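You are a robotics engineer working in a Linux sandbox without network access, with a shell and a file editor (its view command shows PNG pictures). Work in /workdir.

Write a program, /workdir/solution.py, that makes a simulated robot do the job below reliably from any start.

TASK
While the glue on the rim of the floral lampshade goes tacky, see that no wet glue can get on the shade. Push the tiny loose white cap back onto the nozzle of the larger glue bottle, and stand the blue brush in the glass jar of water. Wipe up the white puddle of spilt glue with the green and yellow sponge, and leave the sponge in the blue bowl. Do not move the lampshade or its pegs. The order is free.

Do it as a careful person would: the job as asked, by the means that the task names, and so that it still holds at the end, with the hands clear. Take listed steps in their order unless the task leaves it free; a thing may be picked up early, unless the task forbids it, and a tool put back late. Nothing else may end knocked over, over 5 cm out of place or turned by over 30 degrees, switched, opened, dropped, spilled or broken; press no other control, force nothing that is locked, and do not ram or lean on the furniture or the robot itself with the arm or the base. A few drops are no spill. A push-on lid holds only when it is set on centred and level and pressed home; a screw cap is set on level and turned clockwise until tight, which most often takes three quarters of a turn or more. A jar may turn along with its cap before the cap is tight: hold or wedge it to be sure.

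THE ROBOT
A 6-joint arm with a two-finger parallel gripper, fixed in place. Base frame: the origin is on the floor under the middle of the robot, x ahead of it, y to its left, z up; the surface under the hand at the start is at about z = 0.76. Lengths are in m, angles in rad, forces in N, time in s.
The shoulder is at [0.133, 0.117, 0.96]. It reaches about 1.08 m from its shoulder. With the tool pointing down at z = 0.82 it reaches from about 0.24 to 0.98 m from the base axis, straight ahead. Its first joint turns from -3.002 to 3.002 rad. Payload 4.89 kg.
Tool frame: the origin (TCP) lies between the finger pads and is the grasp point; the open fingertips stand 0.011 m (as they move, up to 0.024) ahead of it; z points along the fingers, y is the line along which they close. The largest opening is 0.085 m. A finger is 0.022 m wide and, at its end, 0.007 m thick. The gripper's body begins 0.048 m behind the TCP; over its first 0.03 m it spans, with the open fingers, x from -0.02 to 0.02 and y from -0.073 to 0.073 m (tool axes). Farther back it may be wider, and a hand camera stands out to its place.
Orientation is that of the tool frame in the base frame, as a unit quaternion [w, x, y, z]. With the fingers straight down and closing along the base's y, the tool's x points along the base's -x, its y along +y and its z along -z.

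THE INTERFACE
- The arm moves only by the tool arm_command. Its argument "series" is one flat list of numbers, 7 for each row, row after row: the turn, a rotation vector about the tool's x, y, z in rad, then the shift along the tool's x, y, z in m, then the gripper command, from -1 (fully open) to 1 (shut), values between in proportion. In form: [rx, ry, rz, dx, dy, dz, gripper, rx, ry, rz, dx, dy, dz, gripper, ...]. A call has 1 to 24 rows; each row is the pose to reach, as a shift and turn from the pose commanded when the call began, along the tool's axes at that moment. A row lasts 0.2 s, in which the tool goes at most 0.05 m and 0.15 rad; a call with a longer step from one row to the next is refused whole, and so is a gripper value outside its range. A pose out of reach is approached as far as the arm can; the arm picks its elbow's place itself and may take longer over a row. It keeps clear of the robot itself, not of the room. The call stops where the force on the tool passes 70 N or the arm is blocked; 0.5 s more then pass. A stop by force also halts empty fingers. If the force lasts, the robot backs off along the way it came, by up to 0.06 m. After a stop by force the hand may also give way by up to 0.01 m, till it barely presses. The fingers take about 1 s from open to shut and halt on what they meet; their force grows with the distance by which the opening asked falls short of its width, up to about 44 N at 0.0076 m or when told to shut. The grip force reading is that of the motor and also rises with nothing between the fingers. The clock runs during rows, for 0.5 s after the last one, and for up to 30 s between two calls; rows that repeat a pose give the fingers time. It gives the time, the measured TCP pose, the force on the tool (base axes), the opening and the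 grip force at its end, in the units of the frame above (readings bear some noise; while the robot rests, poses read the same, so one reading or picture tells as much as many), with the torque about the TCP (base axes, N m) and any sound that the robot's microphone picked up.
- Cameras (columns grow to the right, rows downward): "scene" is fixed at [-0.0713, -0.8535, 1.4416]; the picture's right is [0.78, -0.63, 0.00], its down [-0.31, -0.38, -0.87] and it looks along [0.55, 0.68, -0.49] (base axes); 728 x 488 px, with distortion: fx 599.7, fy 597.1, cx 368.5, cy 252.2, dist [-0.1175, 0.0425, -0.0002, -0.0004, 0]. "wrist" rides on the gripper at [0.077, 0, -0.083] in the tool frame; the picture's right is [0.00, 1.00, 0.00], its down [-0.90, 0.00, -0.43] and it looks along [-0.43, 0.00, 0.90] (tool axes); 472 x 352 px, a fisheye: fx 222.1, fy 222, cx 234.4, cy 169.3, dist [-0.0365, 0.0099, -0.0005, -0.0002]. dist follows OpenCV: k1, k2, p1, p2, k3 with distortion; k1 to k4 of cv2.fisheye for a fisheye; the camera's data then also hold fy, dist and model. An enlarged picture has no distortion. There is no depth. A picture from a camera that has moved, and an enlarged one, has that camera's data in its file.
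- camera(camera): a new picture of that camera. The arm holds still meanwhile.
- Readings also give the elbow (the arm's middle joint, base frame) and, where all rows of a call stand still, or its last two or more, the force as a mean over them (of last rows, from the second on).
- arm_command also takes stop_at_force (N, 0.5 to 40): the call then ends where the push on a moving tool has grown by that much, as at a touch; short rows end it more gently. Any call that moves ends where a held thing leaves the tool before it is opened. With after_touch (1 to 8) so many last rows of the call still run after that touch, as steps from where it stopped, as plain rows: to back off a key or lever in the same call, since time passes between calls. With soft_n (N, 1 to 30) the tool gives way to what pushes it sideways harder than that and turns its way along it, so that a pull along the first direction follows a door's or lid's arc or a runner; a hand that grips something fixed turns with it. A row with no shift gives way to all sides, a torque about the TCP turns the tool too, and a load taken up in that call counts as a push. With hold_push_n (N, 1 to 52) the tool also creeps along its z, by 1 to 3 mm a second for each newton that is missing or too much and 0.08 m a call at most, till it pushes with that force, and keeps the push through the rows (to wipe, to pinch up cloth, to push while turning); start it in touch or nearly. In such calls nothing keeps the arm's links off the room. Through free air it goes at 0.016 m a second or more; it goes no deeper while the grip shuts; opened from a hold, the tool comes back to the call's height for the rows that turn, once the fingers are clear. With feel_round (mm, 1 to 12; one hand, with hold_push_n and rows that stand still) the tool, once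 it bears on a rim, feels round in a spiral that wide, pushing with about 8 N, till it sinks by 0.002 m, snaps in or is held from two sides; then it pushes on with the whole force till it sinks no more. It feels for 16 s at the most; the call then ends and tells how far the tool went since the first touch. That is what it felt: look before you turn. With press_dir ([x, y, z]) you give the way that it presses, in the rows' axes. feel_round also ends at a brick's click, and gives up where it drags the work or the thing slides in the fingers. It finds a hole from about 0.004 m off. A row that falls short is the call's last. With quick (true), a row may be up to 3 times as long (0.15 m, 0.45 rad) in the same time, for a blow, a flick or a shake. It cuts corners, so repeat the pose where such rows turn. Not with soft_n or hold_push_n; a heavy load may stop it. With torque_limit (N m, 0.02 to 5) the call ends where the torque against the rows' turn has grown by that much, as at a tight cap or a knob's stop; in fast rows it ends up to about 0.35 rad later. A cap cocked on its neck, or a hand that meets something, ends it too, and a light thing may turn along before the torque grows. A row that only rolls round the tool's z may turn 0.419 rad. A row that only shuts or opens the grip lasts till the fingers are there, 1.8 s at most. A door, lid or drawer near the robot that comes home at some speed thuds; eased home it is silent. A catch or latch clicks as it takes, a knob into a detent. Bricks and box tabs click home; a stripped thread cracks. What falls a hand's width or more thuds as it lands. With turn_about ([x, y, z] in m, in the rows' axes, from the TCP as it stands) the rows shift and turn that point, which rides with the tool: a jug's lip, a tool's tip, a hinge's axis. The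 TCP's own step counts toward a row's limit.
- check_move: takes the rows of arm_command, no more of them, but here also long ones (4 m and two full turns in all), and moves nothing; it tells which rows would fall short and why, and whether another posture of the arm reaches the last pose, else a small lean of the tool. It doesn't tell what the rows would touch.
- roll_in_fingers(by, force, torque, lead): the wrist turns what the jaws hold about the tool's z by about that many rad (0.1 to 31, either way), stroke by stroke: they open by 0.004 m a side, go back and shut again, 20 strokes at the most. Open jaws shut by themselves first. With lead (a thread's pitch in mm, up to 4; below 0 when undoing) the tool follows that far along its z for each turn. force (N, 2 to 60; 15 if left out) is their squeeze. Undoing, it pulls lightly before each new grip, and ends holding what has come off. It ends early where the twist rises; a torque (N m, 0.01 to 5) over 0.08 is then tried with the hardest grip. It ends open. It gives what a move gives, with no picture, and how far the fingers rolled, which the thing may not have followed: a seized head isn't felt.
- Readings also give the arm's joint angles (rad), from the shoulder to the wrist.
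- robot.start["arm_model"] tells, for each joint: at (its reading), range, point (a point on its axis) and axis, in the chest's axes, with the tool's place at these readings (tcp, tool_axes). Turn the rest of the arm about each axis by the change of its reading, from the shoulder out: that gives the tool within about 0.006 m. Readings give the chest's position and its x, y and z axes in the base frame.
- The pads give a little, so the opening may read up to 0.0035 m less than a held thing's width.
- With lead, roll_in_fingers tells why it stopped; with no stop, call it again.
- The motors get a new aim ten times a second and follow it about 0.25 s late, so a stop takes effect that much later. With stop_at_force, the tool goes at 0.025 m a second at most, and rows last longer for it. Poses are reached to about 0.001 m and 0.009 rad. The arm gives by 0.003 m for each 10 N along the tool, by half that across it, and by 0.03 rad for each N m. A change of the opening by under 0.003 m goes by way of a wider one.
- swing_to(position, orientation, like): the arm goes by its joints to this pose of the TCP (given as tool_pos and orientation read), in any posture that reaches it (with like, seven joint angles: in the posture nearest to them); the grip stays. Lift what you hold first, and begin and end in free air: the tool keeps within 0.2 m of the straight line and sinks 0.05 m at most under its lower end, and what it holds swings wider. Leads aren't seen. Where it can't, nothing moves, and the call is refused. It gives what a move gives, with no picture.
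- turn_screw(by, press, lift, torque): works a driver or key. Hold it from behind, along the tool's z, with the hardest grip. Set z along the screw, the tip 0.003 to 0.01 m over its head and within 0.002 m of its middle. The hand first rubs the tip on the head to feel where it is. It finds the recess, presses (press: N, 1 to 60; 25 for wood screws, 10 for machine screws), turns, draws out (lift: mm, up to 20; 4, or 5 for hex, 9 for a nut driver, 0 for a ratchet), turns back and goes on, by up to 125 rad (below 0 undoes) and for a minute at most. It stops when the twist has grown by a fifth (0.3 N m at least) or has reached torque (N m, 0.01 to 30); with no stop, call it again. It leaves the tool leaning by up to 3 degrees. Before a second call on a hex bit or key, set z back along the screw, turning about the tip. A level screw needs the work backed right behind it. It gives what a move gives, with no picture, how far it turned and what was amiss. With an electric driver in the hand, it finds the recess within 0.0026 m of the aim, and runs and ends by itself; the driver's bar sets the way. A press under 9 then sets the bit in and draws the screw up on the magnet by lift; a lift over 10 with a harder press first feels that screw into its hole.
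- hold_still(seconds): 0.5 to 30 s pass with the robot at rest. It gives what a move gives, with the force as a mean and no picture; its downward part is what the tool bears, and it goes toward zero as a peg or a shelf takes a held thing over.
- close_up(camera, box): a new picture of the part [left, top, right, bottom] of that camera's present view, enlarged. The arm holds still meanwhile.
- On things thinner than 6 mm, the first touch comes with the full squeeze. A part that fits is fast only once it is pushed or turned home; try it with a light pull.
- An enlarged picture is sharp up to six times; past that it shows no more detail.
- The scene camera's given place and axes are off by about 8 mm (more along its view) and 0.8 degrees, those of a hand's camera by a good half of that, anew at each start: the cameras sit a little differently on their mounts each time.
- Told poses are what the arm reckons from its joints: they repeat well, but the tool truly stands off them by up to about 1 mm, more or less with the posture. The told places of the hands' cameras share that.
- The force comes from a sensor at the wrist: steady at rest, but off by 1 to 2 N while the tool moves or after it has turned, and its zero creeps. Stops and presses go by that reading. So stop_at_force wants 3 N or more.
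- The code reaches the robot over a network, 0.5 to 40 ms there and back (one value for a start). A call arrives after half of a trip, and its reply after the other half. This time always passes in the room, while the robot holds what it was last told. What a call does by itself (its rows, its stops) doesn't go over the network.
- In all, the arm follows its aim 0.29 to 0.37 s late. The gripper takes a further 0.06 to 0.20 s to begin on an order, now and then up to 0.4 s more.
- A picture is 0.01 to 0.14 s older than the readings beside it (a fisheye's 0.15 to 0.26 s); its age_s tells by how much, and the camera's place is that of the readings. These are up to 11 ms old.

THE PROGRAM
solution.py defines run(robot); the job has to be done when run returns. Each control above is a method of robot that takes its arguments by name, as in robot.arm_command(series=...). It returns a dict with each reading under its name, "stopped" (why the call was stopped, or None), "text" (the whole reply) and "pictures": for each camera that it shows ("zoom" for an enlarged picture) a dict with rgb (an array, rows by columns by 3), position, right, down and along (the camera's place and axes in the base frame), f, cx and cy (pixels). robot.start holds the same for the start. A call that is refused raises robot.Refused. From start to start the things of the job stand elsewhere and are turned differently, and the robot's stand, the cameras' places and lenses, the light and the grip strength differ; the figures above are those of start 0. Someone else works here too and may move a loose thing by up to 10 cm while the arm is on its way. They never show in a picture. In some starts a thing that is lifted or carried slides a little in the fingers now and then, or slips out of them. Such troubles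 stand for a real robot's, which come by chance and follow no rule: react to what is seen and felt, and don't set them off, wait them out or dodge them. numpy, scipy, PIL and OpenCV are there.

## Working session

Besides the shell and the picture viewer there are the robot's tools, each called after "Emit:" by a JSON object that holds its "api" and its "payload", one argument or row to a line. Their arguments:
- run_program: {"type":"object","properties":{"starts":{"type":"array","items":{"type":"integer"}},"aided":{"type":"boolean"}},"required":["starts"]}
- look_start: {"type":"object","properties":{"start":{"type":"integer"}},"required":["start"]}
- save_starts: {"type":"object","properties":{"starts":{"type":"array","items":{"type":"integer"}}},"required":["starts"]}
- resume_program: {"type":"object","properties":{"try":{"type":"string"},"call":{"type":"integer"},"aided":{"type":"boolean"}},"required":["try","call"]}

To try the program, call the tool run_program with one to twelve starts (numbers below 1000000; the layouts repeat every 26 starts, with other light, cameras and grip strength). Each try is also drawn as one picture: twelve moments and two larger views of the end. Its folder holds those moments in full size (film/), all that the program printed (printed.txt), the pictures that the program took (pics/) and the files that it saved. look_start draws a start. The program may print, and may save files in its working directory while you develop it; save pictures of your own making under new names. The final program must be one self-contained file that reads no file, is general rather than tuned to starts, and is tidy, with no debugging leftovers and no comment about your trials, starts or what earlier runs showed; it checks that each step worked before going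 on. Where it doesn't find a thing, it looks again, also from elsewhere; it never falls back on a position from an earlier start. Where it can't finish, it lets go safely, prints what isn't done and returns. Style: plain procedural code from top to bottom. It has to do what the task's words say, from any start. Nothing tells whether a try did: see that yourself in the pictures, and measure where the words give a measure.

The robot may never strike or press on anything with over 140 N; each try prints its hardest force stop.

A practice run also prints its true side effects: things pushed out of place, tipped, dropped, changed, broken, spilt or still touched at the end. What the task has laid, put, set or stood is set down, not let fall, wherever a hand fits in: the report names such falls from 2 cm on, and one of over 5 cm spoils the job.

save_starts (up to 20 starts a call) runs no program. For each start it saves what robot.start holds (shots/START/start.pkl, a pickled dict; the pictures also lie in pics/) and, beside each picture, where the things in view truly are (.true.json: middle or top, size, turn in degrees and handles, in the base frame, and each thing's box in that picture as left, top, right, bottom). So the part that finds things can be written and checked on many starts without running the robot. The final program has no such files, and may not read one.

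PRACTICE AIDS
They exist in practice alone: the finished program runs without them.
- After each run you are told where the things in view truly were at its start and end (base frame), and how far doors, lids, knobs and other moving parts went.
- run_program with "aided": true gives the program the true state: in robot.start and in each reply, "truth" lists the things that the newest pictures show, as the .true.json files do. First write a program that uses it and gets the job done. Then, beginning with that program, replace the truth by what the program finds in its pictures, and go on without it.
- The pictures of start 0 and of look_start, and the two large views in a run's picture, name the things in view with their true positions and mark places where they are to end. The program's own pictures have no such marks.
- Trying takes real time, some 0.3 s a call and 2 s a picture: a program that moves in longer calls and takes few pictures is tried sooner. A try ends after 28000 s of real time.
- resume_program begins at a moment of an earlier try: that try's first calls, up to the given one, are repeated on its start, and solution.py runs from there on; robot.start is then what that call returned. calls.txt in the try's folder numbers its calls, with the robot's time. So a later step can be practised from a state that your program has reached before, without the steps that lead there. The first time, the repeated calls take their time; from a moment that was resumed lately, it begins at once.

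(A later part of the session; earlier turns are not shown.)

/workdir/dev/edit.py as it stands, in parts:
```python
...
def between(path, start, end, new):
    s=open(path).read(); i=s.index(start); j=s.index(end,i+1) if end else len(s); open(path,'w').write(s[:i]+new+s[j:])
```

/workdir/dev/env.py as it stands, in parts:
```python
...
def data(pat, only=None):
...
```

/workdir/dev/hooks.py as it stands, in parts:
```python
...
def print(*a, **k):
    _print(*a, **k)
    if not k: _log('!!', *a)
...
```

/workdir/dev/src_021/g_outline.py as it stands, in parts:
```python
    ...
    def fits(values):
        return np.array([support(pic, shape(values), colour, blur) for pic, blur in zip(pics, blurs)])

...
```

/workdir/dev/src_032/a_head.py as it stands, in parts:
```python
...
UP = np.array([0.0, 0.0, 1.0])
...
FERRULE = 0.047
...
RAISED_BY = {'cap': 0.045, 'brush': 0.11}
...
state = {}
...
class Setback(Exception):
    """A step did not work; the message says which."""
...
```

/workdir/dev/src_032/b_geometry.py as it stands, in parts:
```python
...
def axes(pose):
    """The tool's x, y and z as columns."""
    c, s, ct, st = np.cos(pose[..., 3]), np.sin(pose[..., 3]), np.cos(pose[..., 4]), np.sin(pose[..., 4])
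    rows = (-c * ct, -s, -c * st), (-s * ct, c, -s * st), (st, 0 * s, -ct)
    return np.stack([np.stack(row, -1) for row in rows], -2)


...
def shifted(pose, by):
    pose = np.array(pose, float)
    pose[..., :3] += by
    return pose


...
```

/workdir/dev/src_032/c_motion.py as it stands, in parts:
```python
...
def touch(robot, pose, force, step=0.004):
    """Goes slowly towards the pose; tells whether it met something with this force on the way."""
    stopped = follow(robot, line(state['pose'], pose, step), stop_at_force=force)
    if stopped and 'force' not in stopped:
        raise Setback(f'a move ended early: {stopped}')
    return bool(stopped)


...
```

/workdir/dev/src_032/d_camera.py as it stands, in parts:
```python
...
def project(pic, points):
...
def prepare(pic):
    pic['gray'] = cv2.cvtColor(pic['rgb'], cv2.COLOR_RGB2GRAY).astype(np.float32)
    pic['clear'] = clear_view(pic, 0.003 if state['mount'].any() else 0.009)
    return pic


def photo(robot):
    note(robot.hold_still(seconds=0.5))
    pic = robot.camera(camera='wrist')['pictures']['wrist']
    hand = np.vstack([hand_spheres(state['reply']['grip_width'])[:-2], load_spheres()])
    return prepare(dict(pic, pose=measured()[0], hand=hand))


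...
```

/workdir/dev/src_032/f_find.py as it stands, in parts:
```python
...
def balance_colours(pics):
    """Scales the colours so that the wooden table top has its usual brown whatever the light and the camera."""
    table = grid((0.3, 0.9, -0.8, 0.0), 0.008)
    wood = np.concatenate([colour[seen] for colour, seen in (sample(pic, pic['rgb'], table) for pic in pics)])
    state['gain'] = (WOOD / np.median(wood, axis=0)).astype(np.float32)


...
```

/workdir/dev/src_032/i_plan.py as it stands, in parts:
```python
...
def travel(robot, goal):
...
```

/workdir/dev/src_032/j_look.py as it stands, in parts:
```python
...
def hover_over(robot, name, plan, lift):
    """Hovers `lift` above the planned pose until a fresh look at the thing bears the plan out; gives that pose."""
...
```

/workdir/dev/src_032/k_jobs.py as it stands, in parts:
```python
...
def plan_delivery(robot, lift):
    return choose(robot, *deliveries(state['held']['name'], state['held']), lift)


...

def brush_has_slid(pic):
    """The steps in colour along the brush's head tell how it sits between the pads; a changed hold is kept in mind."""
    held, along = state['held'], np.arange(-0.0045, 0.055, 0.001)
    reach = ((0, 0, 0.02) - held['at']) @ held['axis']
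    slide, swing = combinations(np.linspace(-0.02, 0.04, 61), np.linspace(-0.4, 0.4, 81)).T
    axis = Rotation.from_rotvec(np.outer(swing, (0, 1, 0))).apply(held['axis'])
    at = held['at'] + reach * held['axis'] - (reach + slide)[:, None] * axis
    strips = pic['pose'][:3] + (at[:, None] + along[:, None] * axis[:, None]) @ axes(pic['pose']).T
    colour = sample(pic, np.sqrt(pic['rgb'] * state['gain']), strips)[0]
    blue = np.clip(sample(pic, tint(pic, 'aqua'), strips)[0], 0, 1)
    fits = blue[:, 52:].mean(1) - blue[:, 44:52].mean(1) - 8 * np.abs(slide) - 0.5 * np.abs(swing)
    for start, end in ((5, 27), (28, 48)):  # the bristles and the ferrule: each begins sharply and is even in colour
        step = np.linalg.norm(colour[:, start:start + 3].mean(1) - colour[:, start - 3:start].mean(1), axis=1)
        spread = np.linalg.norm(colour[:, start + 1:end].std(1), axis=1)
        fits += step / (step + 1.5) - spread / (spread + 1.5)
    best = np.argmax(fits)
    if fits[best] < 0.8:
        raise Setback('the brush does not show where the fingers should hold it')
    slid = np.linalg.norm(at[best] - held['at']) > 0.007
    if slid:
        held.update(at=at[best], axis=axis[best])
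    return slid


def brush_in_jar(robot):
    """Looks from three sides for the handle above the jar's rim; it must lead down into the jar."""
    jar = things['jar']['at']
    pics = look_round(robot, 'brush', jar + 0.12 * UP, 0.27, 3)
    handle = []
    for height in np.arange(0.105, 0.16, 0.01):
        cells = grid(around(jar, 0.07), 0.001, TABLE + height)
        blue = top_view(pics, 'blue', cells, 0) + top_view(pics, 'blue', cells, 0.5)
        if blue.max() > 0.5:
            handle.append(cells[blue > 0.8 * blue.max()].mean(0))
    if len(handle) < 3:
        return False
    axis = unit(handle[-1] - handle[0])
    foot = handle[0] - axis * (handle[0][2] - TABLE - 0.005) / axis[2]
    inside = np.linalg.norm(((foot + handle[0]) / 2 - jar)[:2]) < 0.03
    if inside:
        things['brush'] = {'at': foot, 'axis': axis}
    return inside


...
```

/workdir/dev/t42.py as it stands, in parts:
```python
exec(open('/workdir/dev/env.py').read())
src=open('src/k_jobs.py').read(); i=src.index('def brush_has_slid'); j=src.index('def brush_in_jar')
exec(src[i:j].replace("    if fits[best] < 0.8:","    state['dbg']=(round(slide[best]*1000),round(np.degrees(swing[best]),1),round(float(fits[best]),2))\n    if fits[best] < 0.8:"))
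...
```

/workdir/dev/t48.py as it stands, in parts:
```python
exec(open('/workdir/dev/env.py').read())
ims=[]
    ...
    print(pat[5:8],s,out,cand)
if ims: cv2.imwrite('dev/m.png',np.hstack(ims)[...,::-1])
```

Emit:
{"api": "run_program", "payload": {
  "starts": [298,299,300,301,302,303]
}}

```text
start 298: the program ran to its end; ended at 309 s after 230 calls; force stops 0; side effects: none; picture: runs/033_start298/film.png
truly, at the start (base frame, m): glue nozzle middle [0.759, -0.31, 0.919], turned -130.0 degrees; glue brush middle [0.309, -0.513, 0.764], turned 76.0 degrees; brush jar middle [0.535, -0.344, 0.805], turned 172.0 degrees; sponge middle [0.712, -0.558, 0.776]; water bowl middle [0.392, -0.746, 0.783], turned -17.0 degrees; double-sided tape roll middle [0.65, -0.18, 0.766], turned -90.0 degrees; large glue bottle middle [0.759, -0.31, 0.834], turned -130.0 degrees; lining panel middle [0.635, 0.0, 0.76], turned -86.0 degrees; light bulb middle [0.865, 0.1, 1.087], turned -90.0 degrees; tucking tool middle [0.636, -0.382, 0.765], turned -65.0 degrees
truly, at the end (base frame, m): glue nozzle middle [0.759, -0.31, 0.919], turned -130.0 degrees; glue brush middle [0.536, -0.343, 0.858], turned -105.0 degrees; brush jar middle [0.535, -0.344, 0.805], turned 172.0 degrees; sponge middle [0.392, -0.746, 0.791]; water bowl middle [0.392, -0.746, 0.783], turned -17.0 degrees; nozzle cap middle [0.759, -0.31, 0.934], turned -15.0 degrees; large glue bottle middle [0.759, -0.31, 0.834], turned -130.0 degrees; tucking tool middle [0.636, -0.382, 0.765], turned -65.0 degrees; double-sided tape roll middle [0.65, -0.18, 0.766], turned -90.0 degrees; clothes peg middle [0.757, -0.639, 0.91], turned 17.0 degrees; kit box lid middle [0.922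, -0.389, 0.914], turned to 0.0 degrees (shut 0.0, open 170.0)
truly, parts that move: kit box lid turns from 0 (shut) to 170 (open) degrees: 0 at the start, 0 to 0 on the way, 0 at the end; peg lever turns from 0 (shut) to 15 (open) degrees: 7.3 at the start, 7.3 to 7.3 on the way, 7.3 at the end; peg lever turns from 0 (shut) to 15 (open) degrees: 7.3 at the start, 7.3 to 7.3 on the way, 7.3 at the end; peg lever turns from 0 (shut) to 15 (open) degrees: 7.3 at the start, 7.3 to 7.3 on the way, 7.3 at the end; peg lever turns from 0 (shut) to 15 (open) degrees: -0 at the start, -0 to -0 on the way, -0 at the end; peg lever turns from 0 (shut) to 15 (open) degrees: 7.3 at the start, 7.3 to 7.3 on the way, 7.3 at the end; lamp switch turns from -11 (shut) to 11 (open) degrees: -11 at the start, -11 to -11 on the way, -11 at the end; peg lever turns from 0 (shut) to 15 (open) degrees: -0 at the start, -0 to -0 on the way, -0 at the end
All done.

start 299: the program ran to its end; ended at 313 s after 231 calls; force stops 0; side effects: none; picture: runs/033_start299/film.png
truly, at the start (base frame, m): glue nozzle middle [0.753, -0.235, 0.919], turned -33.0 degrees; glue brush middle [0.427, -0.11, 0.764], turned -161.0 degrees; brush jar middle [0.56, -0.27, 0.805], turned -90.0 degrees; sponge middle [0.57, -0.48, 0.776]; water bowl middle [0.461, -0.751, 0.783], turned 144.0 degrees
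truly, at the end (base frame, m): glue nozzle middle [0.753, -0.235, 0.919], turned -33.0 degrees; glue brush middle [0.58, -0.266, 0.846], turned -164.0 degrees; brush jar middle [0.56, -0.27, 0.805], turned -90.0 degrees; sponge middle [0.462, -0.752, 0.79]; water bowl middle [0.461, -0.751, 0.783], turned 144.0 degrees; nozzle cap middle [0.753, -0.235, 0.934], turned -105.0 degrees; large glue bottle middle [0.753, -0.235, 0.834], turned -33.0 degrees; tucking tool middle [0.636, -0.381, 0.765], turned -65.0 degrees; double-sided tape roll middle [0.65, -0.18, 0.766], turned -90.0 degrees; clothes peg middle [0.757, -0.639, 0.91], turned 17.0 degrees
truly, parts that move: kit box lid turns from 0 (shut) to 170 (open) degrees: 0 at the start, 0 to 0 on the way, 0 at the end; peg lever turns from 0 (shut) to 15 (open) degrees: 7.3 at the start, 7.3 to 7.3 on the way, 7.3 at the end; peg lever turns from 0 (shut) to 15 (open) degrees: 7.3 at the start, 7.3 to 7.3 on the way, 7.3 at the end; peg lever turns from 0 (shut) to 15 (open) degrees: -0 at the start, -0 to -0 on the way, -0 at the end; peg lever turns from 0 (shut) to 15 (open) degrees: -0 at the start, -0 to -0 on the way, -0 at the end; peg lever turns from 0 (shut) to 15 (open) degrees: 7.3 at the start, 7.3 to 7.3 on the way, 7.3 at the end; peg lever turns from 0 (shut) to 15 (open) degrees: 7.3 at the start, 7.3 to 7.3 on the way, 7.3 at the end; lamp switch turns from -11 (shut) to 11 (open) degrees: -11 at the start, -11 to -11 on the way, -11 at the end
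All done.

start 300: the program ran to its end; ended at 352 s after 252 calls; force stops 0; side effects: none; picture: runs/033_start300/film.png
truly, at the start (base frame, m): glue nozzle middle [0.745, -0.338, 0.919], turned 18.0 degrees; glue brush middle [0.349, -0.361, 0.764], turned -49.0 degrees; brush jar middle [0.56, -0.27, 0.805], turned -90.0 degrees; sponge middle [0.558, -0.496, 0.776]; water bowl middle [0.352, -0.64, 0.783], turned 10.0 degrees
truly, at the end (base frame, m): glue nozzle middle [0.745, -0.338, 0.919], turned 18.0 degrees; glue brush middle [0.56, -0.269, 0.858], turned -145.0 degrees; brush jar middle [0.56, -0.27, 0.805], turned -90.0 degrees; sponge middle [0.352, -0.641, 0.79]; water bowl middle [0.352, -0.64, 0.783], turned 10.0 degrees; nozzle cap middle [0.745, -0.338, 0.934], turned -89.0 degrees; large glue bottle middle [0.745, -0.338, 0.834], turned 18.0 degrees; tucking tool middle [0.636, -0.382, 0.765], turned -65.0 degrees; double-sided tape roll middle [0.65, -0.18, 0.766], turned -90.0 degrees; clothes peg middle [0.757, -0.639, 0.91], turned 17.0 degrees; kit box lid middle [0.922, -0.389, 0.914], turned to 0.0 degrees (shut 0.0, open 170.0)
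truly, parts that move: kit box lid turns from 0 (shut) to 170 (open) degrees: 0 at the start, 0 to 0 on the way, 0 at the end; peg lever turns from 0 (shut) to 15 (open) degrees: 7.3 at the start, 7.3 to 7.3 on the way, 7.3 at the end; peg lever turns from 0 (shut) to 15 (open) degrees: 7.3 at the start, 7.3 to 7.3 on the way, 7.3 at the end; peg lever turns from 0 (shut) to 15 (open) degrees: 7.3 at the start, 7.3 to 7.3 on the way, 7.3 at the end; peg lever turns from 0 (shut) to 15 (open) degrees: -0 at the start, -0 to -0 on the way, -0 at the end; peg lever turns from 0 (shut) to 15 (open) degrees: 7.3 at the start, 7.3 to 7.3 on the way, 7.3 at the end; lamp switch turns from -11 (shut) to 11 (open) degrees: -11 at the start, -11 to -11 on the way, -11 at the end; peg lever turns from 0 (shut) to 15 (open) degrees: -0 at the start, -0 to -0 on the way, -0 at the end
All done.

start 301: the program ran to its end; ended at 317 s after 232 calls; force stops 0; side effects: none; picture: runs/033_start301/film.png
truly, at the start (base frame, m): glue nozzle middle [0.771, -0.423, 0.919], turned 42.0 degrees; glue brush middle [0.382, -0.216, 0.764], turned -160.0 degrees; brush jar middle [0.56, -0.32, 0.805], turned -90.0 degrees; sponge middle [0.57, -0.53, 0.776]; water bowl middle [0.367, -0.562, 0.783], turned 53.0 degrees; double-sided tape roll middle [0.65, -0.23, 0.766], turned -90.0 degrees; light bulb middle [0.865, 0.05, 1.087], turned -90.0 degrees; lining panel middle [0.635, -0.05, 0.76], turned -86.0 degrees
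truly, at the end (base frame, m): glue nozzle middle [0.771, -0.423, 0.919], turned 42.0 degrees; glue brush middle [0.536, -0.326, 0.855], turned 15.0 degrees; brush jar middle [0.56, -0.32, 0.805], turned -90.0 degrees; sponge middle [0.367, -0.563, 0.79]; water bowl middle [0.367, -0.562, 0.783], turned 53.0 degrees; nozzle cap middle [0.771, -0.423, 0.934], turned -105.0 degrees; large glue bottle middle [0.771, -0.423, 0.834], turned 42.0 degrees; tucking tool middle [0.636, -0.432, 0.765], turned -65.0 degrees; double-sided tape roll middle [0.65, -0.23, 0.766], turned -90.0 degrees
truly, parts that move: peg lever turns from 0 (shut) to 15 (open) degrees: 7.3 at the start, 7.3 to 7.3 on the way, 7.3 at the end; peg lever turns from 0 (shut) to 15 (open) degrees: 7.3 at the start, 7.3 to 7.3 on the way, 7.3 at the end; peg lever turns from 0 (shut) to 15 (open) degrees: 7.3 at the start, 7.3 to 7.3 on the way, 7.3 at the end; peg lever turns from 0 (shut) to 15 (open) degrees: 7.3 at the start, 7.3 to 7.3 on the way, 7.3 at the end; kit box lid turns from 0 (shut) to 170 (open) degrees: 0 at the start, 0 to 0 on the way, 0 at the end; peg lever turns from 0 (shut) to 15 (open) degrees: 7.3 at the start, 7.3 to 7.3 on the way, 7.3 at the end; lamp switch turns from -11 (shut) to 11 (open) degrees: -11 at the start, -11 to -11 on the way, -11 at the end; peg lever turns from 0 (shut) to 15 (open) degrees: -0 at the start, -0 to -0 on the way, -0 at the end
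All done.

start 302: the program ran to its end; ended at 306 s after 229 calls; force stops 0; side effects: none; picture: runs/033_start302/film.png
truly, at the start (base frame, m): glue nozzle middle [0.715, -0.534, 0.919], turned 172.0 degrees; glue brush middle [0.413, -0.244, 0.764], turned -70.0 degrees; brush jar middle [0.56, -0.27, 0.805], turned -90.0 degrees; sponge middle [0.57, -0.48, 0.776]; water bowl middle [0.364, -0.602, 0.783], turned -102.0 degrees; double-sided tape roll middle [0.65, -0.18, 0.766], turned -90.0 degrees; lining panel middle [0.635, 0.0, 0.76], turned -86.0 degrees; light bulb middle [0.865, 0.1, 1.087], turned -90.0 degrees; shade ring middle [0.865, 0.1, 1.03], turned -90.0 degrees; tucking tool middle [0.636, -0.382, 0.765], turned -65.0 degrees
truly, at the end (base frame, m): glue nozzle middle [0.715, -0.534, 0.919], turned 172.0 degrees; glue brush middle [0.555, -0.251, 0.846], turned -75.0 degrees; brush jar middle [0.56, -0.27, 0.805], turned -90.0 degrees; sponge middle [0.364, -0.602, 0.79]; water bowl middle [0.364, -0.602, 0.783], turned -102.0 degrees; nozzle cap middle [0.715, -0.534, 0.934], turned -78.0 degrees; tucking tool middle [0.636, -0.382, 0.765], turned -65.0 degrees; large glue bottle middle [0.715, -0.534, 0.834], turned 172.0 degrees; double-sided tape roll middle [0.65, -0.18, 0.766], turned -90.0 degrees; clothes peg middle [0.757, -0.639, 0.91], turned 17.0 degrees; kit box lid middle [0.922, -0.389, 0.914], turned to 0.0 degrees (shut 0.0, open 170.0)
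truly, parts that move: kit box lid turns from 0 (shut) to 170 (open) degrees: 0 at the start, 0 to 0 on the way, 0 at the end; peg lever turns from 0 (shut) to 15 (open) degrees: 7.3 at the start, 7.3 to 7.3 on the way, 7.3 at the end; peg lever turns from 0 (shut) to 15 (open) degrees: 7.3 at the start, 7.3 to 7.3 on the way, 7.3 at the end; peg lever turns from 0 (shut) to 15 (open) degrees: 7.3 at the start, 7.3 to 7.3 on the way, 7.3 at the end; peg lever turns from 0 (shut) to 15 (open) degrees: 7.3 at the start, 7.3 to 7.3 on the way, 7.3 at the end; lamp switch turns from -11 (shut) to 11 (open) degrees: -11 at the start, -11 to -11 on the way, -11 at the end; peg lever turns from 0 (shut) to 15 (open) degrees: 7.3 at the start, 7.3 to 7.3 on the way, 7.3 at the end; peg lever turns from 0 (shut) to 15 (open) degrees: -0 at the start, -0 to -0 on the way, -0 at the end
All done.

start 303: the program ran to its end; ended at 345 s after 276 calls; force stops 0; side effects: none; picture: runs/033_start303/film.png
truly, at the start (base frame, m): glue nozzle middle [0.816, -0.479, 0.919], turned -160.0 degrees; glue brush middle [0.442, -0.171, 0.764], turned 142.0 degrees; brush jar middle [0.592, -0.206, 0.805], turned 15.0 degrees; sponge middle [0.62, -0.43, 0.776]; water bowl middle [0.416, -0.74, 0.783], turned -7.0 degrees
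truly, at the end (base frame, m): glue nozzle middle [0.816, -0.479, 0.919], turned -160.0 degrees; glue brush middle [0.581, -0.223, 0.846], turned 58.0 degrees; brush jar middle [0.592, -0.206, 0.805], turned 15.0 degrees; sponge middle [0.409, -0.741, 0.794]; water bowl middle [0.416, -0.74, 0.783], turned -7.0 degrees; nozzle cap middle [0.816, -0.479, 0.934], turned -78.0 degrees; tucking tool middle [0.686, -0.332, 0.765], turned -65.0 degrees; clothes peg middle [0.807, -0.589, 0.91], turned 17.0 degrees
truly, parts that move: peg lever turns from 0 (shut) to 15 (open) degrees: 7.3 at the start, 7.3 to 7.3 on the way, 7.3 at the end; peg lever turns from 0 (shut) to 15 (open) degrees: 7.3 at the start, 7.3 to 7.3 on the way, 7.3 at the end; peg lever turns from 0 (shut) to 15 (open) degrees: -0 at the start, -0 to -0 on the way, -0 at the end; peg lever turns from 0 (shut) to 15 (open) degrees: -0 at the start, -0 to -0 on the way, -0 at the end; peg lever turns from 0 (shut) to 15 (open) degrees: 7.3 at the start, 7.3 to 7.3 on the way, 7.3 at the end; peg lever turns from 0 (shut) to 15 (open) degrees: 7.3 at the start, 7.3 to 7.3 on the way, 7.3 at the end; kit box lid turns from 0 (shut) to 170 (open) degrees: 0 at the start, 0 to 0 on the way, 0 at the end; peg lever turns from 0 (shut) to 15 (open) degrees: 7.3 at the start, 7.3 to 7.3 on the way, 7.3 at the end
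All done.
```

```bash
cd /workdir; for s in 298 299 300 301 302 303; do echo "== $s"; grep -E "brush_has_slid \(np.True|!!|glue_left [0-9]|refine.*False" runs/033_start$s/log.txt | cut -c1-150; done; grep -A22 "> leave_sponge" runs/033_start303/log.txt | cut -c1-140
```

```text
== 298
 179.4 < glue_left 0 cpu 0.2
 308.5 !! All done.
== 299
 180.3 < glue_left 0 cpu 0.2
 312.7 !! All done.
== 300
 187.8 < glue_left 264 cpu 0.2
 226.3 < glue_left 0 cpu 0.3
 351.5 !! All done.
== 301
 179.4 < glue_left 0 cpu 0.3
 317.2 !! All done.
== 302
 178.0 < glue_left 0 cpu 0.2
 306.3 !! All done.
== 303
 175.7 < glue_left 0 cpu 0.2
 267.2 refine jar 1 False [0.]  pose [0.58, -0.19, 1.0, -0.79, -1.22] cpu 0.3
 280.9 < brush_has_slid (np.True_, [113.8, 0.0, 56.9], [-1.0, 0.0, -0.3]) cpu 0.2
 283.1 refine jar 1 False [0.]  pose [0.61, -0.19, 1.0, -2.62, -1.28] cpu 0.4
 296.9 < brush_has_slid (np.True_, [112.1, 0.0, 65.2], [-0.9, 0.0, -0.4]) cpu 0.1
 299.0 refine jar 1 False [0.]  pose [0.58, -0.19, 1.0, -0.79, -1.21] cpu 0.3
 344.6 !! All done.
 175.7 > leave_sponge
 175.7 > choose 0.075
 175.7 < choose [0.416, -0.74, 0.796, -1.571, 0.0] gap  cpu 0.0
 175.7   #121 rows 8 [0.4174, -0.7405, 0.8696] F [-0.2, 0.3, -0.3] w 0.0465 gf 4.7   q [-1.285, 0.906, 0.0, 0.953, 1.861, 1.571, 0.284] elbo
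 179.2 refine bowl 1 True [0.9]  pose [0.42, -0.74, 0.87, -1.57, 0.0] cpu 0.3
 179.2 > choose 0.075
 179.2 < choose [0.419, -0.74, 0.796, -1.571, 0.0] gap  cpu 0.0
 179.2   #126 rows 1 [0.4197, -0.7406, 0.8694] F [0.4, 0.2, 0.1] w 0.0465 gf 5.3   q [-1.283, 0.911, 0.0, 0.941, 1.852, 1.567, 0.286] elbow 
 180.5   #127 rows 1 [0.42, -0.7405, 0.8507] F [0.1, 0.2, 0.0] w 0.0465 gf 5.5   q [-1.283, 0.927, 0.0, 0.962, 1.887, 1.567, 0.286] elbow [0
 181.3   #128 rows 12 [0.4198, -0.7401, 0.8052] F [0.1, 0.4, 1.9] w 0.0465 gf 5.8 stopped in row 12: the force on the tool changed by as muc
 185.2 > confirm bowl 0.015
 186.2 refine bowl 1 True [0.91]  pose [0.42, -0.74, 0.81, -1.57, 0.0] cpu 0.2
 186.2 > let_go
 186.2   #132 rows 1 [0.4199, -0.7402, 0.804] F [-0.2, 0.1, -0.4] w 0.0684 gf 0.0   q [-1.279, 0.974, 0.0, 0.997, 1.969, 1.58, 0.29] elbow [
 187.9   #133 rows 3 [0.4193, -0.7396, 0.8954] F [-0.3, -0.1, -0.5] w 0.0684 gf 0.1   q [-1.279, 0.89, 0.0, 0.913, 1.803, 1.58, 0.29] elbow 
 189.2 > sponge_in_bowl
 189.2 > choose 0
 189.2 < choose [0.418, -0.73, 0.947, -1.571, -0.35] gap  cpu 0.0
 189.2   #135 rows 3 [0.419, -0.7304, 0.9466] F [0.5, 0.3, -0.4] w 0.0684 gf 0.1   q [-1.244, 0.689, 0.0, 1.265, 2.286, 1.684, 0.305] elbow 
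 191.5 > choose 0
 191.5 < choose [0.409, -0.742, 0.947, 0.262, -0.35] gap  cpu 0.0
 191.5   #139 rows 15 [0.4101, -0.7414, 0.9465] F [-0.8, -6.8, 3.5] w 0.0684 gf 0.0   q [-1.396, 0.826, 0.0, 0.927, 1.723, 1.227, -1.665] el
 196.3 < sponge_in_bowl True cpu 0.3
```

View /workdir/runs/033_start303/film.png

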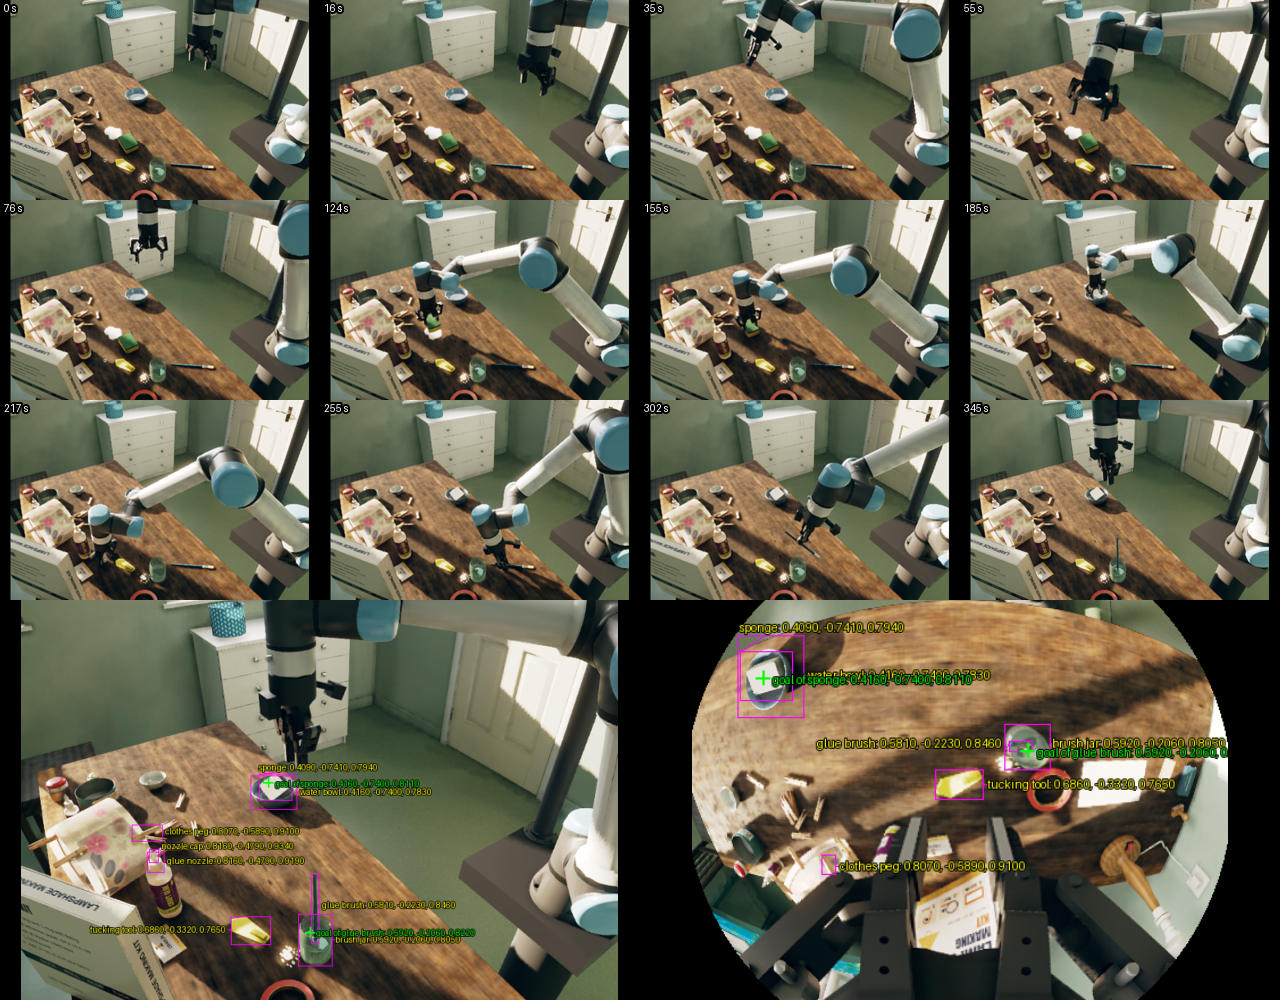

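```bash
cd /workdir && python3 - <<'E'
exec(open('/workdir/dev/edit.py').read())
between('src/k_jobs.py',"""    for _ in range(3):
        pose = hover_over(robot, 'jar'""","    if touch(robot, shifted(pose, 0.02 * UP)","""    lift = RAISED_BY['brush']
    pose = hover_over(robot, 'jar', plan_delivery, lift)
    for _ in range(3):
        if not brush_has_slid(photo(robot)):
            break
        pose = plan_delivery(robot, lift)
        travel(robot, shifted(pose, lift * UP))
""")
E
cat > dev/t50.py <<'E'
exec(open('/workdir/dev/env.py').read())
src=open('src/k_jobs.py').read(); i=src.index('def brush_has_slid'); j=src.index('def brush_in_jar')
exec(src[i:j].replace("    if fits[best] < 0.8:","    state['dbg']=(round(slide[best]*1000),round(float(np.degrees(swing[best])),1),round(float(fits[best]),2),at[best],axis[best])\n    if fits[best] < 0.8:"))
ims=[]
for pat in sys.argv[1:]:
  for s,D in data(pat):
    balance_colours(D['pics']); h0=None
    for p in D['photos']:
        h=p['held']
        if h and h['name']=='brush':
            h0=h0 or dict(h); p=prepare(dict(p)); R=axes(p['pose'])
            if p['pose'][2]<0.93 and (R@h['axis'])[2]>0.95: continue
            state['held']=dict(h0)
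            try: brush_has_slid(p)
            except Setback: pass
            d=state['dbg']; print(s,p['n'],'tilt %d'%np.degrees(p['pose'][4]),d[:3])
            im=cv2.resize(p['rgb'],None,fx=2,fy=2)
            for dd in (0,0.023,FERRULE):
                cv2.circle(im,tuple((project(p,p['pose'][:3]+R@(d[3]+dd*d[4]))*2+0.5).astype(int)),3,(255,0,0),1)
            ims.append(im[:400,400:540])
cv2.imwrite('dev/m.png',np.hstack(ims)[...,::-1])
E
python3 dev/t50.py runs/033_start303
```

```text
303 202 tilt -69 (1, -0.6, 1.69)
303 207 tilt -20 (2, -0.6, 1.9)
303 212 tilt -20 (1, -1.1, 2.22)
303 217 tilt -69 (0, 3.4, 1.23)
303 221 tilt -73 (0, 0.0, 1.23)
303 226 tilt -20 (0, -0.6, 2.2)
303 231 tilt -20 (2, -1.1, 1.9)
303 236 tilt -73 (1, -0.6, 1.82)
303 240 tilt -69 (1, -0.6, 1.78)
303 245 tilt -20 (2, -1.1, 1.93)
303 250 tilt -19 (0, -0.6, 1.85)
303 255 tilt -69 (2, -1.7, 2.11)
```

View /workdir/dev/m.png

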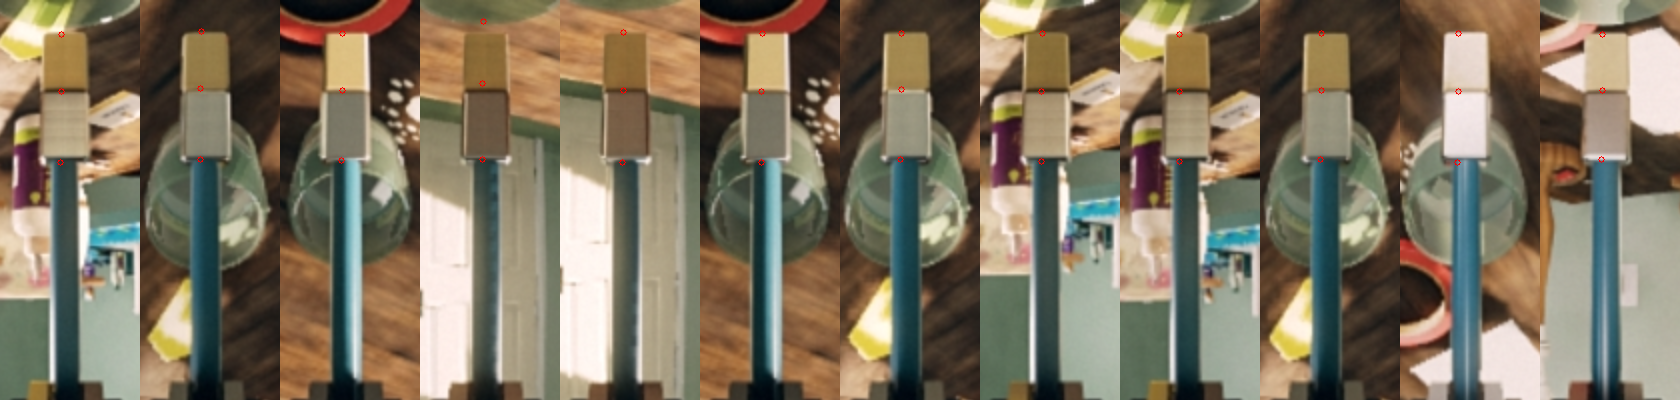

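```bash
cd /workdir && python3 - <<'E'
exec(open('/workdir/dev/edit.py').read())
between('src/k_jobs.py',"    fits = blue[:, 52:]","def brush_in_jar","""    slid = np.linalg.norm(at - held['at'], axis=1) > 0.007
    fits = blue[:, 52:].mean(1) - blue[:, 44:52].mean(1) - 8 * np.abs(slide) - 0.5 * np.abs(swing) - 0.25 * slid
    for start, end in ((5, 27), (28, 48)):  # the bristles and the ferrule: each begins sharply and is even in colour
        step = np.linalg.norm(colour[:, start:start + 3].mean(1) - colour[:, start - 3:start].mean(1), axis=1)
        spread = np.linalg.norm(colour[:, start + 1:end].std(1), axis=1)
        fits += step / (step + 1.5) - spread / (spread + 1.5)
    best = np.argmax(fits)
    if fits[best] < 0.6:
        raise Setback('the brush does not show where the fingers should hold it')
    if slid[best]:
        held.update(at=at[best], axis=axis[best])
    return slid[best]


""")
E
sed -i 's/< 0\.8:"/< 0.6:"/g' dev/t42.py dev/t50.py; python3 dev/t50.py runs/033_start303 | sed -n 4p; python3 dev/t42.py | cut -c1-34 | awk '$4!=0' ; dev/build.sh
```

```text
303 217 tilt -69 (2, -1.1, 1.22)
020  18 -70 1 1.24 h 41 v  8 | 1 1
020  18 -69 1 1.12 h 44 v  8 | 1 1
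020  18 -69 1 1.10 h 42 v  8 | 1 1
020  18 -69 1 1.17 h 47 v  7 | 1 1
028  23 -49 1 1.06 h 11 v  0 | 0 1
029 209 -50 1 2.05 h 13 v  0 | 1 1
029 209 -50 1 2.04 h 13 v  0 | 1 1
029 212 -79 1 1.43 h 14 v  0 | 1 1
029 212 -80 1 1.63 h 17 v  1 | 1 1
1485 solution.py
```

Emit:
{"api": "run_program", "payload": {
  "starts": [304,305,306,307,294,309]
}}

```text
start 304: the program ran to its end; ended at 361 s after 289 calls; force stops 0; side effects: none; picture: runs/034_start304/film.png
truly, at the start (base frame, m): glue nozzle middle [0.724, -0.328, 0.919], turned 81.0 degrees; glue brush middle [0.393, -0.358, 0.764], turned 68.0 degrees; brush jar middle [0.56, -0.27, 0.805], turned -90.0 degrees; sponge middle [0.57, -0.48, 0.776]; water bowl middle [0.393, -0.626, 0.783], turned -20.0 degrees; tucking tool middle [0.636, -0.381, 0.765], turned -65.0 degrees; large glue bottle middle [0.724, -0.328, 0.834], turned 81.0 degrees; nozzle cap middle [0.7, -0.45, 0.774], turned -90.0 degrees; clothes peg middle [0.757, -0.639, 0.91], turned 17.0 degrees; peg lever middle [0.762, -0.644, 0.907], turned to 7.3 degrees (shut 0.0, open 15.0); double-sided tape roll middle [0.65, -0.18, 0.766], turned -90.0 degrees; clothes peg middle [0.753, -0.628, 0.846], turned 19.0 degrees; peg lever middle [0.758, -0.634, 0.847], turned to 7.3 degrees (shut 0.0, open 15.0); business card middle [0.805, -0.446, 0.76], turned -77.0 degrees
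truly, at the end (base frame, m): glue nozzle middle [0.724, -0.328, 0.919], turned 81.0 degrees; glue brush middle [0.565, -0.251, 0.846], turned -104.0 degrees; brush jar middle [0.56, -0.27, 0.805], turned -90.0 degrees; sponge middle [0.393, -0.627, 0.79]; water bowl middle [0.393, -0.626, 0.783], turned -20.0 degrees; nozzle cap middle [0.724, -0.328, 0.934], turned -90.0 degrees; large glue bottle middle [0.724, -0.328, 0.834], turned 81.0 degrees; tucking tool middle [0.636, -0.381, 0.765], turned -65.0 degrees; double-sided tape roll middle [0.65, -0.18, 0.766], turned -90.0 degrees; clothes peg middle [0.757, -0.639, 0.91], turned 17.0 degrees; kit box lid middle [0.922, -0.389, 0.914], turned to 0.0 degrees (shut 0.0, open 170.0)
truly, parts that move: peg lever turns from 0 (shut) to 15 (open) degrees: 7.3 at the start, 7.3 to 7.3 on the way, 7.3 at the end; peg lever turns from 0 (shut) to 15 (open) degrees: 7.3 at the start, 7.3 to 7.3 on the way, 7.3 at the end; peg lever turns from 0 (shut) to 15 (open) degrees: 7.3 at the start, -0 to 7.3 on the way, 7.3 at the end; kit box lid turns from 0 (shut) to 170 (open) degrees: 0 at the start, 0 to 0 on the way, 0 at the end; peg lever turns from 0 (shut) to 15 (open) degrees: 7.3 at the start, 7.3 to 7.3 on the way, 7.3 at the end; peg lever turns from 0 (shut) to 15 (open) degrees: 7.3 at the start, 7.3 to 7.3 on the way, 7.3 at the end; peg lever turns from 0 (shut) to 15 (open) degrees: -0 at the start, -0 to -0 on the way, -0 at the end; peg lever turns from 0 (shut) to 15 (open) degrees: -0 at the start, -0 to -0 on the way, -0 at the end
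Setback: a move ended early: the thing has left the fingers
All done.

start 305: the program ran to its end; ended at 303 s after 230 calls; force stops 0; side effects: none; picture: runs/034_start305/film.png
truly, at the start (base frame, m): glue nozzle middle [0.72, -0.341, 0.919], turned -144.0 degrees; glue brush middle [0.333, -0.216, 0.764], turned 78.0 degrees; brush jar middle [0.51, -0.27, 0.805], turned -90.0 degrees; sponge middle [0.52, -0.48, 0.776]; water bowl middle [0.299, -0.775, 0.783], turned -43.0 degrees
truly, at the end (base frame, m): glue nozzle middle [0.72, -0.34, 0.919], turned -144.0 degrees; glue brush middle [0.515, -0.247, 0.855], turned -105.0 degrees; brush jar middle [0.51, -0.27, 0.805], turned -90.0 degrees; sponge middle [0.3, -0.776, 0.79]; water bowl middle [0.299, -0.775, 0.783], turned -43.0 degrees; nozzle cap middle [0.72, -0.34, 0.933], turned -90.0 degrees; large glue bottle middle [0.72, -0.34, 0.834], turned -144.0 degrees; tucking tool middle [0.586, -0.381, 0.765], turned -65.0 degrees; kit box lid middle [0.872, -0.389, 0.914], turned to 0.0 degrees (shut 0.0, open 170.0); double-sided tape roll middle [0.6, -0.18, 0.766], turned -90.0 degrees; lampshade kit box middle [0.887, -0.37, 0.914], turned -52.0 degrees; clothes peg middle [0.707, -0.639, 0.91], turned 17.0 degrees; peg lever middle [0.712, -0.644, 0.907], turned to 7.3 degrees (shut 0.0, open 15.0)
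truly, parts that move: kit box lid turns from 0 (shut) to 170 (open) degrees: 0 at the start, 0 to 0 on the way, 0 at the end; peg lever turns from 0 (shut) to 15 (open) degrees: 7.3 at the start, 7.3 to 7.3 on the way, 7.3 at the end; peg lever turns from 0 (shut) to 15 (open) degrees: 7.3 at the start, 7.3 to 7.3 on the way, 7.3 at the end; peg lever turns from 0 (shut) to 15 (open) degrees: 7.3 at the start, 7.3 to 7.3 on the way, 7.3 at the end; peg lever turns from 0 (shut) to 15 (open) degrees: -0 at the start, -0 to -0 on the way, -0 at the end; peg lever turns from 0 (shut) to 15 (open) degrees: 7.3 at the start, 7.3 to 7.3 on the way, 7.3 at the end; lamp switch turns from -11 (shut) to 11 (open) degrees: -11 at the start, -11 to -11 on the way, -11 at the end; peg lever turns from 0 (shut) to 15 (open) degrees: -0 at the start, -0 to -0 on the way, -0 at the end
All done.

start 306: the program ran to its end; ended at 300 s after 230 calls; force stops 0; side effects: none; picture: runs/034_start306/film.png
truly, at the start (base frame, m): glue nozzle middle [0.752, -0.356, 0.919], turned -79.0 degrees; glue brush middle [0.465, -0.296, 0.764], turned -72.0 degrees; brush jar middle [0.56, -0.27, 0.805], turned -90.0 degrees; sponge middle [0.547, -0.726, 0.776]; water bowl middle [0.454, -0.48, 0.783], turned -179.0 degrees; tucking tool middle [0.636, -0.382, 0.765], turned -65.0 degrees; large glue bottle middle [0.752, -0.356, 0.834], turned -79.0 degrees; nozzle cap middle [0.7, -0.45, 0.774], turned -90.0 degrees; double-sided tape roll middle [0.65, -0.18, 0.766], turned -90.0 degrees; clothes peg middle [0.757, -0.639, 0.91], turned 17.0 degrees; peg lever middle [0.762, -0.644, 0.907], turned to 7.3 degrees (shut 0.0, open 15.0); clothes peg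 middle [0.753, -0.629, 0.846], turned 19.0 degrees; peg lever middle [0.758, -0.635, 0.847], turned to 7.3 degrees (shut 0.0, open 15.0)
truly, at the end (base frame, m): glue nozzle middle [0.752, -0.356, 0.919], turned -79.0 degrees; glue brush middle [0.56, -0.272, 0.858], turned 107.0 degrees; brush jar middle [0.56, -0.27, 0.805], turned -90.0 degrees; sponge middle [0.454, -0.482, 0.79]; water bowl middle [0.454, -0.48, 0.783], turned -179.0 degrees; nozzle cap middle [0.752, -0.356, 0.934], turned -78.0 degrees; large glue bottle middle [0.752, -0.356, 0.834], turned -79.0 degrees; tucking tool middle [0.636, -0.382, 0.765], turned -65.0 degrees; double-sided tape roll middle [0.65, -0.18, 0.766], turned -90.0 degrees; clothes peg middle [0.757, -0.639, 0.91], turned 17.0 degrees; kit box lid middle [0.922, -0.389, 0.914], turned to 0.0 degrees (shut 0.0, open 170.0)
truly, parts that move: peg lever turns from 0 (shut) to 15 (open) degrees: 7.3 at the start, 7.3 to 7.3 on the way, 7.3 at the end; peg lever turns from 0 (shut) to 15 (open) degrees: 7.3 at the start, 7.3 to 7.3 on the way, 7.3 at the end; kit box lid turns from 0 (shut) to 170 (open) degrees: 0 at the start, 0 to 0 on the way, 0 at the end; peg lever turns from 0 (shut) to 15 (open) degrees: 7.3 at the start, 7.3 to 7.3 on the way, 7.3 at the end; peg lever turns from 0 (shut) to 15 (open) degrees: -0 at the start, -0 to -0 on the way, -0 at the end; peg lever turns from 0 (shut) to 15 (open) degrees: 7.3 at the start, 7.3 to 7.3 on the way, 7.3 at the end; lamp switch turns from -11 (shut) to 11 (open) degrees: -11 at the start, -11 to -11 on the way, -11 at the end; peg lever turns from 0 (shut) to 15 (open) degrees: -0 at the start, -0 to -0 on the way, -0 at the end
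All done.

start 307: the program ran to its end; ended at 301 s after 230 calls; force stops 0; side effects: none; picture: runs/034_start307/film.png
truly, at the start (base frame, m): glue nozzle middle [0.706, -0.335, 0.919], turned -68.0 degrees; glue brush middle [0.236, -0.259, 0.764], turned 108.0 degrees; brush jar middle [0.51, -0.27, 0.805], turned -90.0 degrees; sponge middle [0.52, -0.48, 0.776]; water bowl middle [0.32, -0.73, 0.783], turned -111.0 degrees; light bulb middle [0.815, 0.1, 1.087], turned -90.0 degrees; shade ring middle [0.815, 0.1, 1.03], turned -90.0 degrees; lining panel middle [0.585, 0.0, 0.76], turned -86.0 degrees; double-sided tape roll middle [0.6, -0.18, 0.766], turned -90.0 degrees; lamp switch middle [0.765, 0.1, 0.796], turned to -11.0 degrees (shut -11.0, open 11.0); large glue bottle middle [0.706, -0.335, 0.834], turned -68.0 degrees; wooden lamp base middle [0.815, 0.1, 0.909], turned -90.0 degrees; swing tag middle [0.56, 0.19, 0.76], turned -10.0 degrees
truly, at the end (base frame, m): glue nozzle middle [0.706, -0.335, 0.919], turned -67.0 degrees; glue brush middle [0.51, -0.272, 0.858], turned -76.0 degrees; brush jar middle [0.51, -0.27, 0.805], turned -90.0 degrees; sponge middle [0.32, -0.731, 0.79]; water bowl middle [0.32, -0.73, 0.783], turned -111.0 degrees; nozzle cap middle [0.706, -0.335, 0.934], turned -92.0 degrees; large glue bottle middle [0.706, -0.335, 0.834], turned -67.0 degrees; tucking tool middle [0.586, -0.382, 0.765], turned -65.0 degrees; kit box lid middle [0.872, -0.389, 0.914], turned to 0.0 degrees (shut 0.0, open 170.0); double-sided tape roll middle [0.6, -0.18, 0.766], turned -90.0 degrees; lampshade kit box middle [0.887, -0.371, 0.914], turned -52.0 degrees; clothes peg middle [0.707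, -0.639, 0.91], turned 17.0 degrees; peg lever middle [0.712, -0.644, 0.907], turned to 7.3 degrees (shut 0.0, open 15.0)
truly, parts that move: lamp switch turns from -11 (shut) to 11 (open) degrees: -11 at the start, -11 to -11 on the way, -11 at the end; kit box lid turns from 0 (shut) to 170 (open) degrees: 0 at the start, 0 to 0 on the way, 0 at the end; peg lever turns from 0 (shut) to 15 (open) degrees: 7.3 at the start, 7.3 to 7.3 on the way, 7.3 at the end; peg lever turns from 0 (shut) to 15 (open) degrees: 7.3 at the start, 7.3 to 7.3 on the way, 7.3 at the end; peg lever turns from 0 (shut) to 15 (open) degrees: 7.3 at the start, 7.3 to 7.3 on the way, 7.3 at the end; peg lever turns from 0 (shut) to 15 (open) degrees: 7.3 at the start, 7.3 to 7.3 on the way, 7.3 at the end; peg lever turns from 0 (shut) to 15 (open) degrees: -0 at the start, -0 to -0 on the way, -0 at the end; peg lever turns from 0 (shut) to 15 (open) degrees: -0 at the start, -0 to -0 on the way, -0 at the end
All done.

start 294: the program ran to its end; ended at 304 s after 231 calls; force stops 0; side effects: none; picture: runs/034_start294/film.png
truly, at the start (base frame, m): glue nozzle middle [0.913, -0.19, 0.919], turned 113.0 degrees; glue brush middle [0.442, -0.173, 0.764], turned -97.0 degrees; brush jar middle [0.599, -0.235, 0.805], turned -2.0 degrees; sponge middle [0.62, -0.48, 0.776]; water bowl middle [0.407, -0.462, 0.783], turned -171.0 degrees; lining panel middle [0.685, 0.0, 0.76], turned -86.0 degrees; swing tag middle [0.66, 0.19, 0.76], turned -10.0 degrees; light bulb middle [0.915, 0.1, 1.087], turned -90.0 degrees; shade ring middle [0.915, 0.1, 1.03], turned -90.0 degrees; ink pad lid middle [0.67, 0.296, 0.775], turned to -0.0 degrees (shut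 0.0, open 115.0)
truly, at the end (base frame, m): glue nozzle middle [0.914, -0.19, 0.919], turned 113.0 degrees; glue brush middle [0.598, -0.215, 0.846], turned -90.0 degrees; brush jar middle [0.599, -0.235, 0.805], turned -2.0 degrees; sponge middle [0.407, -0.463, 0.79]; water bowl middle [0.407, -0.462, 0.783], turned -171.0 degrees; tucking tool middle [0.686, -0.382, 0.765], turned -65.0 degrees; double-sided tape roll middle [0.7, -0.18, 0.766], turned -90.0 degrees
truly, parts that move: ink pad lid turns from 0 (shut) to 115 (open) degrees: -0 at the start, -0 to -0 on the way, -0 at the end; peg lever turns from 0 (shut) to 15 (open) degrees: 7.3 at the start, 7.3 to 7.3 on the way, 7.3 at the end; peg lever turns from 0 (shut) to 15 (open) degrees: 7.3 at the start, 7.3 to 7.3 on the way, 7.3 at the end; peg lever turns from 0 (shut) to 15 (open) degrees: -0 at the start, -0 to -0 on the way, -0 at the end; peg lever turns from 0 (shut) to 15 (open) degrees: 7.3 at the start, 7.3 to 7.3 on the way, 7.3 at the end; kit box lid turns from 0 (shut) to 170 (open) degrees: 0 at the start, 0 to 0 on the way, 0 at the end; lamp switch turns from -11 (shut) to 11 (open) degrees: -11 at the start, -11 to -11 on the way, -11 at the end; peg lever turns from 0 (shut) to 15 (open) degrees: -0 at the start, -0 to -0 on the way, -0 at the end
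All done.

start 309: the program ran to its end; ended at 300 s after 229 calls; force stops 0; side effects: none; picture: runs/034_start309/film.png
truly, at the start (base frame, m): glue nozzle middle [0.791, -0.431, 0.919], turned 74.0 degrees; glue brush middle [0.383, -0.207, 0.764], turned 66.0 degrees; brush jar middle [0.59, -0.314, 0.805], turned 31.0 degrees; sponge middle [0.62, -0.53, 0.776]; water bowl middle [0.425, -0.582, 0.783], turned 124.0 degrees
truly, at the end (base frame, m): glue nozzle middle [0.791, -0.431, 0.919], turned 74.0 degrees; glue brush middle [0.602, -0.293, 0.855], turned -120.0 degrees; brush jar middle [0.59, -0.314, 0.805], turned 31.0 degrees; sponge middle [0.425, -0.583, 0.79]; water bowl middle [0.425, -0.582, 0.783], turned 124.0 degrees; nozzle cap middle [0.791, -0.431, 0.934], turned -77.0 degrees; large glue bottle middle [0.791, -0.431, 0.834], turned 74.0 degrees; tucking tool middle [0.686, -0.432, 0.765], turned -65.0 degrees; double-sided tape roll middle [0.7, -0.23, 0.766], turned -90.0 degrees
truly, parts that move: peg lever turns from 0 (shut) to 15 (open) degrees: 7.3 at the start, 7.3 to 7.3 on the way, 7.3 at the end; peg lever turns from 0 (shut) to 15 (open) degrees: 7.3 at the start, 7.3 to 7.3 on the way, 7.3 at the end; peg lever turns from 0 (shut) to 15 (open) degrees: 7.3 at the start, 7.3 to 7.3 on the way, 7.3 at the end; peg lever turns from 0 (shut) to 15 (open) degrees: 7.3 at the start, 7.3 to 7.3 on the way, 7.3 at the end; kit box lid turns from 0 (shut) to 170 (open) degrees: 0 at the start, 0 to 0 on the way, 0 at the end; lamp switch turns from -11 (shut) to 11 (open) degrees: -11 at the start, -11 to -11 on the way, -11 at the end; peg lever turns from 0 (shut) to 15 (open) degrees: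 7.3 at the start, 7.3 to 7.3 on the way, 7.3 at the end; peg lever turns from 0 (shut) to 15 (open) degrees: -0 at the start, -0 to -0 on the way, -0 at the end
All done.
```

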